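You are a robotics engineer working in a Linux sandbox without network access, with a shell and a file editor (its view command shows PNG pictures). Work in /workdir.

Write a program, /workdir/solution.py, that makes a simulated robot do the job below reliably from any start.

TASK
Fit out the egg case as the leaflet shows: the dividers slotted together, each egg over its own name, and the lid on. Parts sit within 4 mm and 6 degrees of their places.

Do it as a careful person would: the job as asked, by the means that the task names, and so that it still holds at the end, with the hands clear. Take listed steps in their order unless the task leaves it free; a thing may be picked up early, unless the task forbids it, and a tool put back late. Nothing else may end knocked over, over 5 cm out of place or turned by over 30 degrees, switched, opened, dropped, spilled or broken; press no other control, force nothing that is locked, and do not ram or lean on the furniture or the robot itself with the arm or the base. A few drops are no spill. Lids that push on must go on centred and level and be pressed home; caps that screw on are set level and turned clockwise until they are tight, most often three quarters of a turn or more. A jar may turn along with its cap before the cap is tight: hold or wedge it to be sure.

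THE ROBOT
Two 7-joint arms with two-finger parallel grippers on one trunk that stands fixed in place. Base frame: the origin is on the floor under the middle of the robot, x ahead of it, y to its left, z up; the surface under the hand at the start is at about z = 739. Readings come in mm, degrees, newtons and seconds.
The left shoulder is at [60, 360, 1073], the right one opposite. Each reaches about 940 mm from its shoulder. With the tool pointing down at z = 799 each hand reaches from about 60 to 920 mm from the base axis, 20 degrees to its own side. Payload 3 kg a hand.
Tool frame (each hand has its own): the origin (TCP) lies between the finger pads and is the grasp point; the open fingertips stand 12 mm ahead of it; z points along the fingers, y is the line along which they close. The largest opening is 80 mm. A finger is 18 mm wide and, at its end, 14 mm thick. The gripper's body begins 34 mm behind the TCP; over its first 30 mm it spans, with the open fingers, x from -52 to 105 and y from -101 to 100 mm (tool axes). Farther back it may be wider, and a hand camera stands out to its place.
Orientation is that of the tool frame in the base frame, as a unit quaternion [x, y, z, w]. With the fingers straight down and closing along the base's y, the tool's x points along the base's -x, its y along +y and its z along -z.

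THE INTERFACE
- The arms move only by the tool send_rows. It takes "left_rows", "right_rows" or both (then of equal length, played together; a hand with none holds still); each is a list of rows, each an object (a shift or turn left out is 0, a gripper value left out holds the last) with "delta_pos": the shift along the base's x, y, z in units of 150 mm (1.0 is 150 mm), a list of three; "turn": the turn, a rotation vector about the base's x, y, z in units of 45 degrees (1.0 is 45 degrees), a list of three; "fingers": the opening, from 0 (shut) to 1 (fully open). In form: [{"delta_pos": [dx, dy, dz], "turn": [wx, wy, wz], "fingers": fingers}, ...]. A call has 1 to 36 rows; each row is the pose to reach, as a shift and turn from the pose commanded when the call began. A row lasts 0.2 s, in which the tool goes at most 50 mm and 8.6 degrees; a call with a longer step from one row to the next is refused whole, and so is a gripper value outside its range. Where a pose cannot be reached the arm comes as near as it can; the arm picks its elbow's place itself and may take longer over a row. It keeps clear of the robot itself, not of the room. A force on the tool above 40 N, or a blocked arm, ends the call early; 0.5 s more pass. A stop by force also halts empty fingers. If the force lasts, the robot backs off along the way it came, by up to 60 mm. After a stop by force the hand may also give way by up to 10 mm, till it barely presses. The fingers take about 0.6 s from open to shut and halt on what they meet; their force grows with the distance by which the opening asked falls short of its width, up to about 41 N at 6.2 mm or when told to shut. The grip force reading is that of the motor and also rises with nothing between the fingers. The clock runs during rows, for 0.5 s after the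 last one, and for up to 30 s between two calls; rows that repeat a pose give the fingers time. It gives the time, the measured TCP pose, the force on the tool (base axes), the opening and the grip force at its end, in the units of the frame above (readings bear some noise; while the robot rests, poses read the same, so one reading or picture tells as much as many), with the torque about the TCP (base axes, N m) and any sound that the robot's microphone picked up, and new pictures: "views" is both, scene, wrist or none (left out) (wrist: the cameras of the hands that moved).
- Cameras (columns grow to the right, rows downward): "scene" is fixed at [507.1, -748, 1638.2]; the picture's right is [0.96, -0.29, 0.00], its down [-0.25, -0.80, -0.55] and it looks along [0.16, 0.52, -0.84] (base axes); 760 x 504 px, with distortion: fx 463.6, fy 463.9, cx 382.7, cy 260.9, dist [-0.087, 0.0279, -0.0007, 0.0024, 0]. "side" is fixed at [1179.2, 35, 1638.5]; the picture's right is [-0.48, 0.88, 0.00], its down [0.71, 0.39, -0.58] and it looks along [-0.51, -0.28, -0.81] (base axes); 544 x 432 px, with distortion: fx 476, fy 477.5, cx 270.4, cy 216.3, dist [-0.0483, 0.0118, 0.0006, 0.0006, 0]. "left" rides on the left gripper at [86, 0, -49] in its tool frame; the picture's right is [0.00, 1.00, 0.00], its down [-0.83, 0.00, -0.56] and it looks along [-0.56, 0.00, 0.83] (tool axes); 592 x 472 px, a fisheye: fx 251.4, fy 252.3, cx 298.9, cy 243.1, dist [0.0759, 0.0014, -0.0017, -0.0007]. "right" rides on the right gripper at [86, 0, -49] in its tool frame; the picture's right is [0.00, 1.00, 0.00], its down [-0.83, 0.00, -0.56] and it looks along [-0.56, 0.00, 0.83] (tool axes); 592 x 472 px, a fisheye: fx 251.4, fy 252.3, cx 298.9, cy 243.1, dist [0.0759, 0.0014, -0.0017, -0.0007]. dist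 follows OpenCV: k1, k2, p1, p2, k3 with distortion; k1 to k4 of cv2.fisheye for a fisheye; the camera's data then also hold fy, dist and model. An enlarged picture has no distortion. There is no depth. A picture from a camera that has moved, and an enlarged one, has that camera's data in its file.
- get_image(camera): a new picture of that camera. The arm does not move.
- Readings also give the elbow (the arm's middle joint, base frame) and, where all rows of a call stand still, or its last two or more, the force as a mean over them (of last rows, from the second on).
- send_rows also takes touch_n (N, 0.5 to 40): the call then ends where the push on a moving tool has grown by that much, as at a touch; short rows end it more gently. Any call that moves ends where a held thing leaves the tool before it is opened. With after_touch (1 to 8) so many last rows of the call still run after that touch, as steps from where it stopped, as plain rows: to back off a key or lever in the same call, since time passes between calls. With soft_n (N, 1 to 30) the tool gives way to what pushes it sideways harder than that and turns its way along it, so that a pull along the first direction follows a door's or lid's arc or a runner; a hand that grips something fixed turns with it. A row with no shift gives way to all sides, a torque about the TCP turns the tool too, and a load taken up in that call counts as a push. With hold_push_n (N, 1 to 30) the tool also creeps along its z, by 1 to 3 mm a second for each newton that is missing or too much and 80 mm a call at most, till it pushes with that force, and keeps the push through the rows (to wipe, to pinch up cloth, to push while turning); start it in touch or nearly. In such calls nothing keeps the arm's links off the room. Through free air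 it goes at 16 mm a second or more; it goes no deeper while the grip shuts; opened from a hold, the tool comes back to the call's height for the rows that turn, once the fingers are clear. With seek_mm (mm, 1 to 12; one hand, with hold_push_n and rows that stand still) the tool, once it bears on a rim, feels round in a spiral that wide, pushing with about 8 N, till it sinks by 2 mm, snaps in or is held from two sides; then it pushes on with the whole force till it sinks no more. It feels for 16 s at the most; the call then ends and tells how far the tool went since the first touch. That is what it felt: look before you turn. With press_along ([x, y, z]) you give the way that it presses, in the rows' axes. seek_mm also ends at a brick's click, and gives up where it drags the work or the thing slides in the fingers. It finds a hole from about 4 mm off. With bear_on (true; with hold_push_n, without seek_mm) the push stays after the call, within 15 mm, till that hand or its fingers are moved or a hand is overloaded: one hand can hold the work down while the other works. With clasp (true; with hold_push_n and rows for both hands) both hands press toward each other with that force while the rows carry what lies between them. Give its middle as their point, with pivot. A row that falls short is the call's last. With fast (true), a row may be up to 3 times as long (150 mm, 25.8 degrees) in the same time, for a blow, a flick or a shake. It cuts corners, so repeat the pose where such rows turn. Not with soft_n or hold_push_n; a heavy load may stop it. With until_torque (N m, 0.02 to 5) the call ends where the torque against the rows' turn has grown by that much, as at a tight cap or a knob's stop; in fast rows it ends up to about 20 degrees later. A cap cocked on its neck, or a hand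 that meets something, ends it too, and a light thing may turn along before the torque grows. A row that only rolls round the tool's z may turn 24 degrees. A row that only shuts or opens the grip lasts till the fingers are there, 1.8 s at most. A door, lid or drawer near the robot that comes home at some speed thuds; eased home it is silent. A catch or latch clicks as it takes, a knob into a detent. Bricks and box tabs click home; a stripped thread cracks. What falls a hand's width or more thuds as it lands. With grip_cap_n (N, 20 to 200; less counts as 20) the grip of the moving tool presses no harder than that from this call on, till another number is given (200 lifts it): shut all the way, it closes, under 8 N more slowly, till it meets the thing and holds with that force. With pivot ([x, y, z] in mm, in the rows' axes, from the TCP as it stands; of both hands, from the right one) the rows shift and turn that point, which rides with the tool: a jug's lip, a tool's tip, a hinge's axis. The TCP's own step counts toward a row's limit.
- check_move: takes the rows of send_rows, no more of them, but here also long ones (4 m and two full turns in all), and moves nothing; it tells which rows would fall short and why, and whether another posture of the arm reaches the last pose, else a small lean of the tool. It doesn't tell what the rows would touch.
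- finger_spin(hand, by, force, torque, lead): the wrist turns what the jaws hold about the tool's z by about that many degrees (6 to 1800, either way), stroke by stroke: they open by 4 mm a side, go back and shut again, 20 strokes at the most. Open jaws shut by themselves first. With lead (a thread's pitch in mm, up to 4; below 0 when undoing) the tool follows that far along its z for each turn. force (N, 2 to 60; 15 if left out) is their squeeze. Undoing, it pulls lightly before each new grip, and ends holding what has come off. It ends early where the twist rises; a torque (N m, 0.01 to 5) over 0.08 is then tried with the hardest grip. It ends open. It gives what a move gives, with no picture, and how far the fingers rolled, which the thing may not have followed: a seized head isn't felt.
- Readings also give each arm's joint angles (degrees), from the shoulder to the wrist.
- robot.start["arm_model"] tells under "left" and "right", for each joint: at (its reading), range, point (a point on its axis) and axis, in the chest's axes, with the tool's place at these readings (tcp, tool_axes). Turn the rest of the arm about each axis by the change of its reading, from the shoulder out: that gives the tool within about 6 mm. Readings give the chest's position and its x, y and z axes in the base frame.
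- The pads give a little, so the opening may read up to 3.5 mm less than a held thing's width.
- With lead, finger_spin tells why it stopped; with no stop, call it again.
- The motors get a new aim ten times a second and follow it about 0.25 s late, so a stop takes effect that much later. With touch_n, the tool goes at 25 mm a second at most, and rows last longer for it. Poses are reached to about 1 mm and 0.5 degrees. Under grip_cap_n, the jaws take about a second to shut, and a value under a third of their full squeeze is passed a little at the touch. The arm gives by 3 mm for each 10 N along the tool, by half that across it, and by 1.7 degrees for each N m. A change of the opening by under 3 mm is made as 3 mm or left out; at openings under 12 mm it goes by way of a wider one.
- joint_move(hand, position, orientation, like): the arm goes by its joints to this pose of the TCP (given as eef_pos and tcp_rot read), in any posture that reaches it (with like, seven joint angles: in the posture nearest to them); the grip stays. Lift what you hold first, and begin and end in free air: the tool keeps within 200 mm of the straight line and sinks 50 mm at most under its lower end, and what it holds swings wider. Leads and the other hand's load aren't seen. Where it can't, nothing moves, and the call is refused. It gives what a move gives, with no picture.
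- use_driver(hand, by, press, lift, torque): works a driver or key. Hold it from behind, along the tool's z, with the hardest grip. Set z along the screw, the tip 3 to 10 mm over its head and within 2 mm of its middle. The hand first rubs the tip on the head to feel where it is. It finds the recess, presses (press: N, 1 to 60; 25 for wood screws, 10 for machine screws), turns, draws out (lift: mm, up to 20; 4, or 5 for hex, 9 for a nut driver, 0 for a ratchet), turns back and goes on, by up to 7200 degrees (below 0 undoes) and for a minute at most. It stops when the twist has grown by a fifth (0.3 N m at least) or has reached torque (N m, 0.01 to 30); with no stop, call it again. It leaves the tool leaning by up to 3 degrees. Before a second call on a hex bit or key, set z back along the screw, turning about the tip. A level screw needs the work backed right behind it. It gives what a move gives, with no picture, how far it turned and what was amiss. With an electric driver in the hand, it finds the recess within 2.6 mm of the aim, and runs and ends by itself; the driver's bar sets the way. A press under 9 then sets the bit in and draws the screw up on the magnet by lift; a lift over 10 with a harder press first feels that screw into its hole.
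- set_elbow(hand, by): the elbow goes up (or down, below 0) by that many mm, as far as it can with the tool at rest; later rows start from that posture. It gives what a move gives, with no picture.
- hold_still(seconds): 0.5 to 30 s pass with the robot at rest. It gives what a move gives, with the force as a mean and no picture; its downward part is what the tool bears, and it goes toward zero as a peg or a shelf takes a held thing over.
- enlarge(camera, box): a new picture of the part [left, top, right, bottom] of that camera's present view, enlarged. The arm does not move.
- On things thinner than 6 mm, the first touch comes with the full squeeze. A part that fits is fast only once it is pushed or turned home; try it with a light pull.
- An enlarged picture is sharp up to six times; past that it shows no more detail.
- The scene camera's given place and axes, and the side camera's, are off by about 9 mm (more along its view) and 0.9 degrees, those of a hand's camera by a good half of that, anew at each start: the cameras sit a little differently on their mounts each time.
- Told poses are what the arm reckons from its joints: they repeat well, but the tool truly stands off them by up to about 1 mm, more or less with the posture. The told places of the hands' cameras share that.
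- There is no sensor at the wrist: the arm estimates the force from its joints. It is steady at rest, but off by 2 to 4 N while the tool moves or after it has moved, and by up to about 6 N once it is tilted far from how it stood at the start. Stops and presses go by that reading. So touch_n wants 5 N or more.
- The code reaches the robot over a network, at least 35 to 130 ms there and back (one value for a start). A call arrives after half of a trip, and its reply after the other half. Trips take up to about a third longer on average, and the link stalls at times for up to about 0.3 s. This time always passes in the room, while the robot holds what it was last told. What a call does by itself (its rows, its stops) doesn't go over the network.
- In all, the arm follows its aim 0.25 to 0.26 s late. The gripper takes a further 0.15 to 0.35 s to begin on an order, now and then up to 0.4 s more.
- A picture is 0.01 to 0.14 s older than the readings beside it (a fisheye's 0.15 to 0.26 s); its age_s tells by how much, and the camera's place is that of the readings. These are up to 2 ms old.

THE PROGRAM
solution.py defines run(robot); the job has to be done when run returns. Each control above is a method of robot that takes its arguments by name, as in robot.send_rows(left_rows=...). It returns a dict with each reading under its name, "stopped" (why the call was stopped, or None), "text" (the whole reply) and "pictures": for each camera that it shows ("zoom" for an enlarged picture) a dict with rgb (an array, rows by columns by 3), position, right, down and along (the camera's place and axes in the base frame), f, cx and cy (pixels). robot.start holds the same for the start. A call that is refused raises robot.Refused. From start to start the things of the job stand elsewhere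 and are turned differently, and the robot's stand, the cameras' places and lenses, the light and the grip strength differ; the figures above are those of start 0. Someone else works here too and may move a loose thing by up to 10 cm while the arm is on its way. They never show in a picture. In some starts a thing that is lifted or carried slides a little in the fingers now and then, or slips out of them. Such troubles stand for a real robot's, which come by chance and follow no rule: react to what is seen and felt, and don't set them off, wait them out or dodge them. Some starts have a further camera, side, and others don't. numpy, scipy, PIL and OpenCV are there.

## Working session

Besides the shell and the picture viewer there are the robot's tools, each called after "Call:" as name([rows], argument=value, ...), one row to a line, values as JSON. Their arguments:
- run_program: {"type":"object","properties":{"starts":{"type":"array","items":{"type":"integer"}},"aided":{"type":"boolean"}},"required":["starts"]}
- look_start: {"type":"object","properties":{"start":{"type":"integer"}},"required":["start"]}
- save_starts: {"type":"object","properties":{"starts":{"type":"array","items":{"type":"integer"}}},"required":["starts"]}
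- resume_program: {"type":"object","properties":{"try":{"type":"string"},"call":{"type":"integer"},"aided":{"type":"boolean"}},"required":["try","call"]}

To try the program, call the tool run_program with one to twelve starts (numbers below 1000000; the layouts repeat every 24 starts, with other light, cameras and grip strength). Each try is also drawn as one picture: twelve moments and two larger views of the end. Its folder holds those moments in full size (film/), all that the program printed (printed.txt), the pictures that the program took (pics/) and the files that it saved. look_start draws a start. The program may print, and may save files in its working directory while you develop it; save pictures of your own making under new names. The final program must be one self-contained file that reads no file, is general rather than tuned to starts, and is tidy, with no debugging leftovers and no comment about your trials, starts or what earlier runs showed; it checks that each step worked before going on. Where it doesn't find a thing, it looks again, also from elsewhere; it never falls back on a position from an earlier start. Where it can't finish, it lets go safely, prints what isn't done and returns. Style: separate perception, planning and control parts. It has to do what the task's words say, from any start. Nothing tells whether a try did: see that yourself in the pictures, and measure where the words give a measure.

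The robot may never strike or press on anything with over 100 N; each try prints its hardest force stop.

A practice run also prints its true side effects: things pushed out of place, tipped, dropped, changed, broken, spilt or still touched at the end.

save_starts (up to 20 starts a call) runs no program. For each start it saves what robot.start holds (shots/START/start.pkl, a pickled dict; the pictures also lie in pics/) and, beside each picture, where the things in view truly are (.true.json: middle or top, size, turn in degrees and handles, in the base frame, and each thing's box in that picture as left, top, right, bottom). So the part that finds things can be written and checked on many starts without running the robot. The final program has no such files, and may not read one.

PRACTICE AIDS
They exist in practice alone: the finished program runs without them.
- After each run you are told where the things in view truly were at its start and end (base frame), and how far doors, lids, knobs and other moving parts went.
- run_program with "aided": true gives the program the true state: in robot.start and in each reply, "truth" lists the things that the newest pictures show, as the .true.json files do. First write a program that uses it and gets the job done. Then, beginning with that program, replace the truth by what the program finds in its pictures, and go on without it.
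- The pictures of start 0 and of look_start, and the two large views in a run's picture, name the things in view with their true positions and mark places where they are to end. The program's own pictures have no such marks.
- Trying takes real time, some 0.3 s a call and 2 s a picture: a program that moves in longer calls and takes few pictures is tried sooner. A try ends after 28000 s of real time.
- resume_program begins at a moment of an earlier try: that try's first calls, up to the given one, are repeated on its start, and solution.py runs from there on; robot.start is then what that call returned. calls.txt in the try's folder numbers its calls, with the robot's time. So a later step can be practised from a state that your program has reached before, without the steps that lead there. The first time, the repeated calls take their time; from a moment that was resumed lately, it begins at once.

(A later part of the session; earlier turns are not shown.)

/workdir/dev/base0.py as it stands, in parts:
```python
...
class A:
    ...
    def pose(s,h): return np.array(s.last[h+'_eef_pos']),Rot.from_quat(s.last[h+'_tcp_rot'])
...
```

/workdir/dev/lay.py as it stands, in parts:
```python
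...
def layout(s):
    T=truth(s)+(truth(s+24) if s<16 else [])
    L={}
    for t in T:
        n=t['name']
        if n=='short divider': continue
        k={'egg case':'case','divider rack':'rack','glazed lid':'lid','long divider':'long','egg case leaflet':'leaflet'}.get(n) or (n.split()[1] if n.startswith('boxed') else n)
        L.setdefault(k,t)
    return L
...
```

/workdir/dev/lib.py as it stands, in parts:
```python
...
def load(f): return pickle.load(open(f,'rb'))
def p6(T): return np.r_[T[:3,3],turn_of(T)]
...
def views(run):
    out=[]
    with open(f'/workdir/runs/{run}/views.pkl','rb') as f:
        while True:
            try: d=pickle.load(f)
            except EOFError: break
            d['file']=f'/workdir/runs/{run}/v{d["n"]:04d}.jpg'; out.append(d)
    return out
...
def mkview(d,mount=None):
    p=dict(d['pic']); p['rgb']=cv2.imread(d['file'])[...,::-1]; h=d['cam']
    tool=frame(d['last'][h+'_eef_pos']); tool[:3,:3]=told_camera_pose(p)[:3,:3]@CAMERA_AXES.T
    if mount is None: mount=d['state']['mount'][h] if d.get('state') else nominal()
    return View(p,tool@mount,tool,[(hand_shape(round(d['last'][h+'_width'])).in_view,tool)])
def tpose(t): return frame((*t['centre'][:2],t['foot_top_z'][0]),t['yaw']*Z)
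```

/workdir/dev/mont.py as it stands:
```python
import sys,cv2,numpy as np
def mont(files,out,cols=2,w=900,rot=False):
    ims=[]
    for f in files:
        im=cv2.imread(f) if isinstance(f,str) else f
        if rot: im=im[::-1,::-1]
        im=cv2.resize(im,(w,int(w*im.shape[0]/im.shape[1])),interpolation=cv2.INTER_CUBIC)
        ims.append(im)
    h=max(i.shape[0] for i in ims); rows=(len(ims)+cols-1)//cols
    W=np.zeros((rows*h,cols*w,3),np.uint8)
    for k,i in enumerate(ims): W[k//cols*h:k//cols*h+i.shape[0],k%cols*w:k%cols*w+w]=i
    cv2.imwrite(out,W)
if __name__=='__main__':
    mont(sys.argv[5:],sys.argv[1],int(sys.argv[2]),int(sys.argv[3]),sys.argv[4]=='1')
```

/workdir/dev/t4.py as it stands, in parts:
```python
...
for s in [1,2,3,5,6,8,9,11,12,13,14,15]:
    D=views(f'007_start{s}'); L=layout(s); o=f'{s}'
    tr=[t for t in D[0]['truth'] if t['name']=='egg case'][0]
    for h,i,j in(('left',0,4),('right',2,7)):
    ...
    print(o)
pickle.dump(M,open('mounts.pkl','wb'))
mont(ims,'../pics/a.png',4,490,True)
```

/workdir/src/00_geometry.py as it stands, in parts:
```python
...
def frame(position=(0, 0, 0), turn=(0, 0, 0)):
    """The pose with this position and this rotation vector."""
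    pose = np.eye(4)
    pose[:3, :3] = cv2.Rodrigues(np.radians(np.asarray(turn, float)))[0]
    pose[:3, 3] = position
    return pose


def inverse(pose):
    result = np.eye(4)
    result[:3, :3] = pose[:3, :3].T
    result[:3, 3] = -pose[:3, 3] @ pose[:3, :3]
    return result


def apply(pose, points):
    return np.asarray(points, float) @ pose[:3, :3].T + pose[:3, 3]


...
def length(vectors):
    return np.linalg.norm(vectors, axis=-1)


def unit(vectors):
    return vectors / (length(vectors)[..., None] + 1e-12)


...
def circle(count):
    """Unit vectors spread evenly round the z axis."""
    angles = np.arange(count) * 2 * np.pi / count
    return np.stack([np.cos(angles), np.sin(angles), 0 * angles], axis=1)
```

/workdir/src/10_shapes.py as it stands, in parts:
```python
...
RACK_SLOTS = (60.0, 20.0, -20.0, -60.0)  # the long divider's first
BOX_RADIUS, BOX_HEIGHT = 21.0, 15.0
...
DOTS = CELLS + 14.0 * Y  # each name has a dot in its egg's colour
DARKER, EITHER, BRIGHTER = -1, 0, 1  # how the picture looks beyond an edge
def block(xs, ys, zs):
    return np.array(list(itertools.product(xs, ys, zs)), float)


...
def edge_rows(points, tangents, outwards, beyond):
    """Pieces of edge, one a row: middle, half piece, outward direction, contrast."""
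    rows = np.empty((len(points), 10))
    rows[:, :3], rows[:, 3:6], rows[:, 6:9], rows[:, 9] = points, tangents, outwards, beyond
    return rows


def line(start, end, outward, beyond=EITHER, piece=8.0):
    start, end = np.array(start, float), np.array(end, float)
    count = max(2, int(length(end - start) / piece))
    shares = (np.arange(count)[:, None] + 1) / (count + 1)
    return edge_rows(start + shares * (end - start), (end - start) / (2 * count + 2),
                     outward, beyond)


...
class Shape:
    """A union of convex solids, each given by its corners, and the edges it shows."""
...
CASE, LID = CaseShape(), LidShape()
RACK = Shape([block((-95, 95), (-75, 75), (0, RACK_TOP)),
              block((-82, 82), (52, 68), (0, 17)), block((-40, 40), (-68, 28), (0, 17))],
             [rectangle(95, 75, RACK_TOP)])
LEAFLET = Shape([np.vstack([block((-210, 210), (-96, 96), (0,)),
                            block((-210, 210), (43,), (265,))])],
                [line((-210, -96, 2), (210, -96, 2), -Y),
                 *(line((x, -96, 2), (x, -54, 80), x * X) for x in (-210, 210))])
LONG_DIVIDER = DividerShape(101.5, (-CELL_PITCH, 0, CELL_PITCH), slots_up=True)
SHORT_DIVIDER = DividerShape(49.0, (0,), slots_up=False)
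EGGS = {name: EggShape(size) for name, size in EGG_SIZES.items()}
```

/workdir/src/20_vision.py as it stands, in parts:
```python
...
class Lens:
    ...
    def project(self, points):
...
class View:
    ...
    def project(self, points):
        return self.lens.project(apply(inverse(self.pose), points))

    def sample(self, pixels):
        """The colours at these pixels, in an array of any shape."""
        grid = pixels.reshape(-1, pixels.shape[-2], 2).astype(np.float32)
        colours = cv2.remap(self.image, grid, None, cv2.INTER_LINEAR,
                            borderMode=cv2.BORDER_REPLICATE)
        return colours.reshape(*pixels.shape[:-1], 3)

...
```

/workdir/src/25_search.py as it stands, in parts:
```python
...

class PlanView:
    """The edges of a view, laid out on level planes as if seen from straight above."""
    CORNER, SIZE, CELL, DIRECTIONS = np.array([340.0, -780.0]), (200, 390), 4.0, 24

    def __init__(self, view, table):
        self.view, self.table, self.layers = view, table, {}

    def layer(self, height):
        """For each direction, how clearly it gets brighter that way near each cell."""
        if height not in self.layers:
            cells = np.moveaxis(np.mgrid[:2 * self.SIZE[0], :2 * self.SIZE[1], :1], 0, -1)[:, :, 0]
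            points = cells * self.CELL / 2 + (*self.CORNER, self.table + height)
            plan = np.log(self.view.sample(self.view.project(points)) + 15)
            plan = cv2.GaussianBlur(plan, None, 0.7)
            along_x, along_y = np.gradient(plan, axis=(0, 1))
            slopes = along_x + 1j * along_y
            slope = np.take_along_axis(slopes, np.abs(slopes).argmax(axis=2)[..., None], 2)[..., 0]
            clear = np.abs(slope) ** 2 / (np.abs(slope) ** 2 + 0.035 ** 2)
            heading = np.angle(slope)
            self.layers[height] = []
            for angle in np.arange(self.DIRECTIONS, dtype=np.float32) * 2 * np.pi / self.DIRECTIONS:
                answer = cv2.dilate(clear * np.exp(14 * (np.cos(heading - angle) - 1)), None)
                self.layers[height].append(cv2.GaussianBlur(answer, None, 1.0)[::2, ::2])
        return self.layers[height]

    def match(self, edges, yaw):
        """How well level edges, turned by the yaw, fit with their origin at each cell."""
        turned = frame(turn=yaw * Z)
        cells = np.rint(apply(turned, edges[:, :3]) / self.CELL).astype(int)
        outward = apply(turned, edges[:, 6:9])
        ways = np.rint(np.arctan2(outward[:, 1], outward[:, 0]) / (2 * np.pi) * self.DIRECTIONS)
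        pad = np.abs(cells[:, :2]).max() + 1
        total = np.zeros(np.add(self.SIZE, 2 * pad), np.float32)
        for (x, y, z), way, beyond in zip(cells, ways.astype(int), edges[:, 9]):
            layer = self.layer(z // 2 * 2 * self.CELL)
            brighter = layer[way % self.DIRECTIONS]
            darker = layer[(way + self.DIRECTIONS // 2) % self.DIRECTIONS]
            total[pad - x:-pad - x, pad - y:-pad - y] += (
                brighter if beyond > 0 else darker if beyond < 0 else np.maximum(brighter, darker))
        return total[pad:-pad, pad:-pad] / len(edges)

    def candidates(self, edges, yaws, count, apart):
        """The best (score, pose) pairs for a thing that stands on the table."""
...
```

View /workdir/pics/a.png

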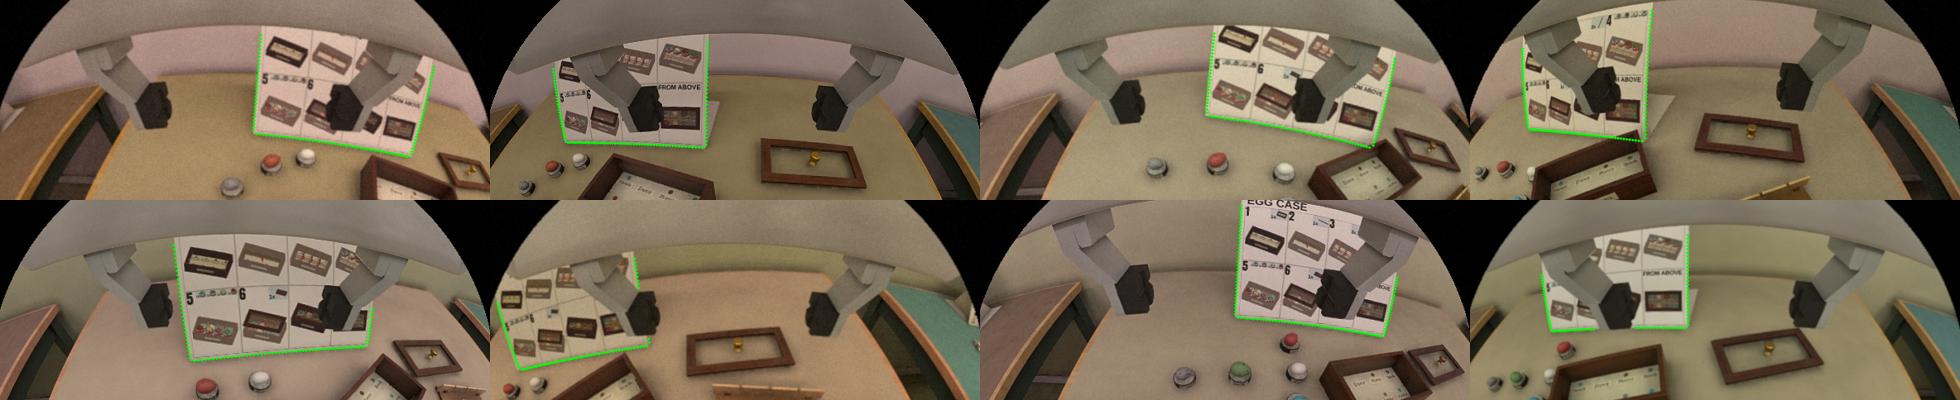

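```bash
cd /workdir && python3 - <<'E'
p='src/10_shapes.py'; s=open(p).read()
i=s.index('LEAFLET = '); j=s.index('LONG_DIVIDER = ')
s=s[:i]+'''LEAFLET = Shape([np.vstack([block((-210, 210), (-96, 96), (0,)),
                            block((-210, 210), (43,), (265,))])],
                [line((-210, -96, 2), (210, -96, 2), -Y, DARKER, 40.0),
                 *(line((210 * sign, -96, 2), (210 * sign, 10, 202), sign * X, DARKER, 33.0)
                   for sign in (-1, 1))])
'''+s[j:]
open(p,'w').write(s)
p='src/25_search.py'; s=open(p).read()
i=s.index('class PlanView'); j=s.index('    def match')
s=s[:i]+'''class PlanView:
    """The edges in some views, laid out on level planes as if seen from straight above."""
    CORNER, SIZE, CELL, DIRECTIONS = np.array([340.0, -780.0]), (230, 390), 4.0, 24

    def __init__(self, views, table):
        self.views, self.table, self.layers = views, table, {}

    def brightening(self, view, height):
        """For each direction, how clearly the view gets brighter that way near each cell."""
        cells = np.moveaxis(np.mgrid[:2 * self.SIZE[0], :2 * self.SIZE[1], :1], 0, -1)[:, :, 0]
        points = cells * self.CELL / 2 + (*self.CORNER, self.table + height)
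        plan = cv2.GaussianBlur(np.log(view.sample(view.project(points)) + 15), None, 0.7)
        along_x, along_y = np.gradient(plan, axis=(0, 1))
        slopes = along_x + 1j * along_y
        slope = np.take_along_axis(slopes, np.abs(slopes).argmax(axis=2)[..., None], 2)[..., 0]
        clear, heading = np.abs(slope) ** 2 / (np.abs(slope) ** 2 + 0.035 ** 2), np.angle(slope)
        angles = np.arange(self.DIRECTIONS, dtype=np.float32) * 2 * np.pi / self.DIRECTIONS
        answers = (clear * np.exp(14 * (np.cos(heading - angle) - 1)) for angle in angles)
        return [cv2.GaussianBlur(cv2.dilate(each, None), None, 1.0)[::2, ::2] for each in answers]

    def layer(self, height):
        if height not in self.layers:
            self.layers[height] = np.max([self.brightening(view, height) for view in self.views], 0)
        return self.layers[height]

'''+s[j:]
s+='''

def tint(view, points, whites):
    """The logarithm of the colour at some points over that of white ones nearby."""
    colour, white = (np.median(view.sample(view.project(each)), axis=0) for each in (points, whites))
    return np.log((colour + 4) / (white + 4))


def egg_tint(view, place):
    toward = unit(view.pose[:3, 3] - place[:3, 3])
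    crown = place[:3, 3] + 25 * Z + np.vstack([circle(12) * radius for radius in (2, 4, 6)])
    near_side = circle(48)[circle(48) @ unit(toward * (1, 1, 0)) > 0.3]
    return tint(view, crown, place[:3, 3] + BOX_HEIGHT * Z + 17 * near_side)


def dot_tints(view, case):
    return np.array([tint(view, apply(case, dot + 2 * circle(8)), apply(case, dot + 7.5 * circle(16)))
                     for dot in DOTS])
'''
open(p,'w').write(s)
E
cd dev; cat > t3.py <<'E'
from lib import *
import time
M=load('mounts.pkl'); ET=[];DT=[]
def moved(e,T): return edge_rows(apply(T,e[:,:3]),e[:,3:6]@T[:3,:3].T,e[:,6:9]@T[:3,:3].T,e[:,9])
top=lambda e:e[e[:,2]>20]
full=np.vstack([RACK.from_above]+[moved(top(s.from_above),frame((0,y,8))) for s,y in zip([LONG_DIVIDER]+[SHORT_DIVIDER]*3,RACK_SLOTS)])
for s in [1,2,3,5,6,8,9,11,13,14,15]:
    D=views(f'007_start{s}'); L={t['name']:t for d in D for t in d['truth']}; t=time.time(); C=tpose(L['egg case']); z=C[2,3]
    V=[mkview(D[0],M[s,'left']),mkview(D[2],M[s,'right'])]; P=PlanView(V,z); o=f'{s} '
    for k,e,yaws in(('glazed lid',LID.from_above,np.arange(-180,0,3)),('divider rack',full,np.arange(-180,180,4)),('leaflet',LEAFLET.fixed_edges,np.arange(-150,-30,2))):
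        c=P.candidates(e,yaws,2,30)
        err=p6(inverse(tpose(L[k]))@c[0][1])[[0,1,5]].round() if k in L else p6(c[0][1])[[0,1,5]].round()
        o+=f'{k[-4:]} {c[0][0]:.2f}/{c[1][0]:.2f} {err.astype(int)} '
    c=P.candidates(EGGS['dove'].from_above,[0],11,20)
    E=np.array([L[f'boxed {k} egg']['centre'][:2] for k in EGGS])
    print(o,' '.join(f'{a:.2f}:{length(E-p[:2,3]).min():.0f}' for a,p in c[5:]))
    ET.append([egg_tint(V[0],tpose(L[f'boxed {k} egg'])) for k in EGGS]); DT.append(dot_tints(mkview(D[6],M[s,'left']),C))
print(time.time()-t)
for T in(np.array(ET),np.array(DT)):
    ch=T-T.mean(2,keepdims=True); print(np.c_[np.median(T,0),ch.std(0),T.mean(2).std(0)])
E
python3 t3.py
```

```text
1  lid 0.92/0.71 [ 0 -3  0] rack 0.90/0.83 [ 2 -2  2] flet 0.75/0.68 [1120   72  -70]  0.57:1 0.57:3 0.54:3 0.52:409 0.43:272 0.43:200
2  lid 0.88/0.70 [ 0 -5  2] rack 0.86/0.76 [ 0 -2  0] flet 0.84/0.55 [1120  180  -78]  0.62:2 0.58:4 0.52:5 0.45:204 0.41:253 0.40:227
3  lid 0.87/0.73 [ 1 -1  1] rack 0.87/0.79 [   0   -2 -178] flet 0.88/0.62 [1024   12  -96]  0.69:3 0.67:3 0.62:1 0.46:149 0.45:229 0.44:97
5  lid 0.86/0.77 [ 1 -6 -1] rack 0.88/0.76 [-1 -4  2] flet 0.64/0.57 [1044   68 -104]  0.61:2 0.57:2 0.56:4 0.51:105 0.44:71 0.44:93
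6  lid 0.88/0.75 [-2 -3 -1] rack 0.88/0.76 [-1  0  2] flet 0.86/0.62 [1080  124  -74]  0.64:4 0.64:3 0.61:2 0.49:538 0.46:264 0.43:261
8  lid 0.91/0.74 [-1 -2 -1] rack 0.90/0.80 [-2 -4 -2] flet 0.87/0.64 [1048  124  -82]  0.61:1 0.57:1 0.52:2 0.46:356 0.46:157 0.44:159
9  lid 0.94/0.75 [ 2 -2 -1] rack 0.89/0.82 [ 3 -1 -2] flet 0.60/0.59 [792 472 -86]  0.54:6 0.51:1 0.49:1 0.46:460 0.44:104 0.43:89
11  lid 0.88/0.72 [-1 -2  0] rack 0.86/0.80 [-3 -2  1] flet 0.77/0.64 [1112  152  -90]  0.59:4 0.58:3 0.58:1 0.42:378 0.42:265 0.41:95
13  lid 0.88/0.81 [-2 -2  1] rack 0.89/0.79 [-1 -2  1] flet 0.71/0.59 [980 168 -82]  0.70:4 0.68:3 0.65:1 0.50:244 0.49:181 0.48:235
14  lid 0.90/0.72 [ 1  0 -2] rack 0.87/0.76 [ 0 -4  1] flet 0.71/0.57 [1080  124  -96]  0.58:1 0.57:1 0.53:2 0.43:285 0.42:294 0.41:240
15  lid 0.90/0.77 [-1 -3  1] rack 0.86/0.78 [-4 -2  2] flet 0.88/0.62 [1084    8  -96]  0.67:3 0.61:3 0.54:2 0.44:102 0.41:206 0.41:163
3.168846845626831
[[-0.39  0.08  0.25  0.05  0.03  0.04  0.05]
 [ 0.42  0.43  0.45  0.02  0.01  0.01  0.04]
 [ 0.11 -0.03 -0.23  0.03  0.02  0.04  0.09]
 [-0.02  0.23 -0.01  0.01  0.02  0.02  0.04]
 [ 0.25 -0.3  -0.35  0.05  0.04  0.07  0.07]
 [ 0.46  0.43  0.28  0.02  0.01  0.03  0.07]
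 [ 0.02  0.02  0.08  0.01  0.01  0.01  0.03]
 [-0.27  0.27  0.22  0.04  0.04  0.04  0.05]]
[[-0.68 -0.19  0.12  0.06  0.03  0.06  0.06]
 [ 0.04  0.06  0.16  0.01  0.01  0.01  0.02]
 [-0.52 -0.68 -0.94  0.04  0.03  0.06  0.05]
 [-0.68 -0.37 -0.56  0.02  0.01  0.02  0.04]
 [-0.21 -0.7  -0.68  0.06  0.03  0.07  0.07]
 [ 0.01 -0.02 -0.16  0.01  0.01  0.02  0.01]
 [-0.42 -0.4  -0.24  0.01  0.01  0.02  0.03]
 [-0.84 -0.12 -0.1   0.07  0.03  0.06  0.04]]
```

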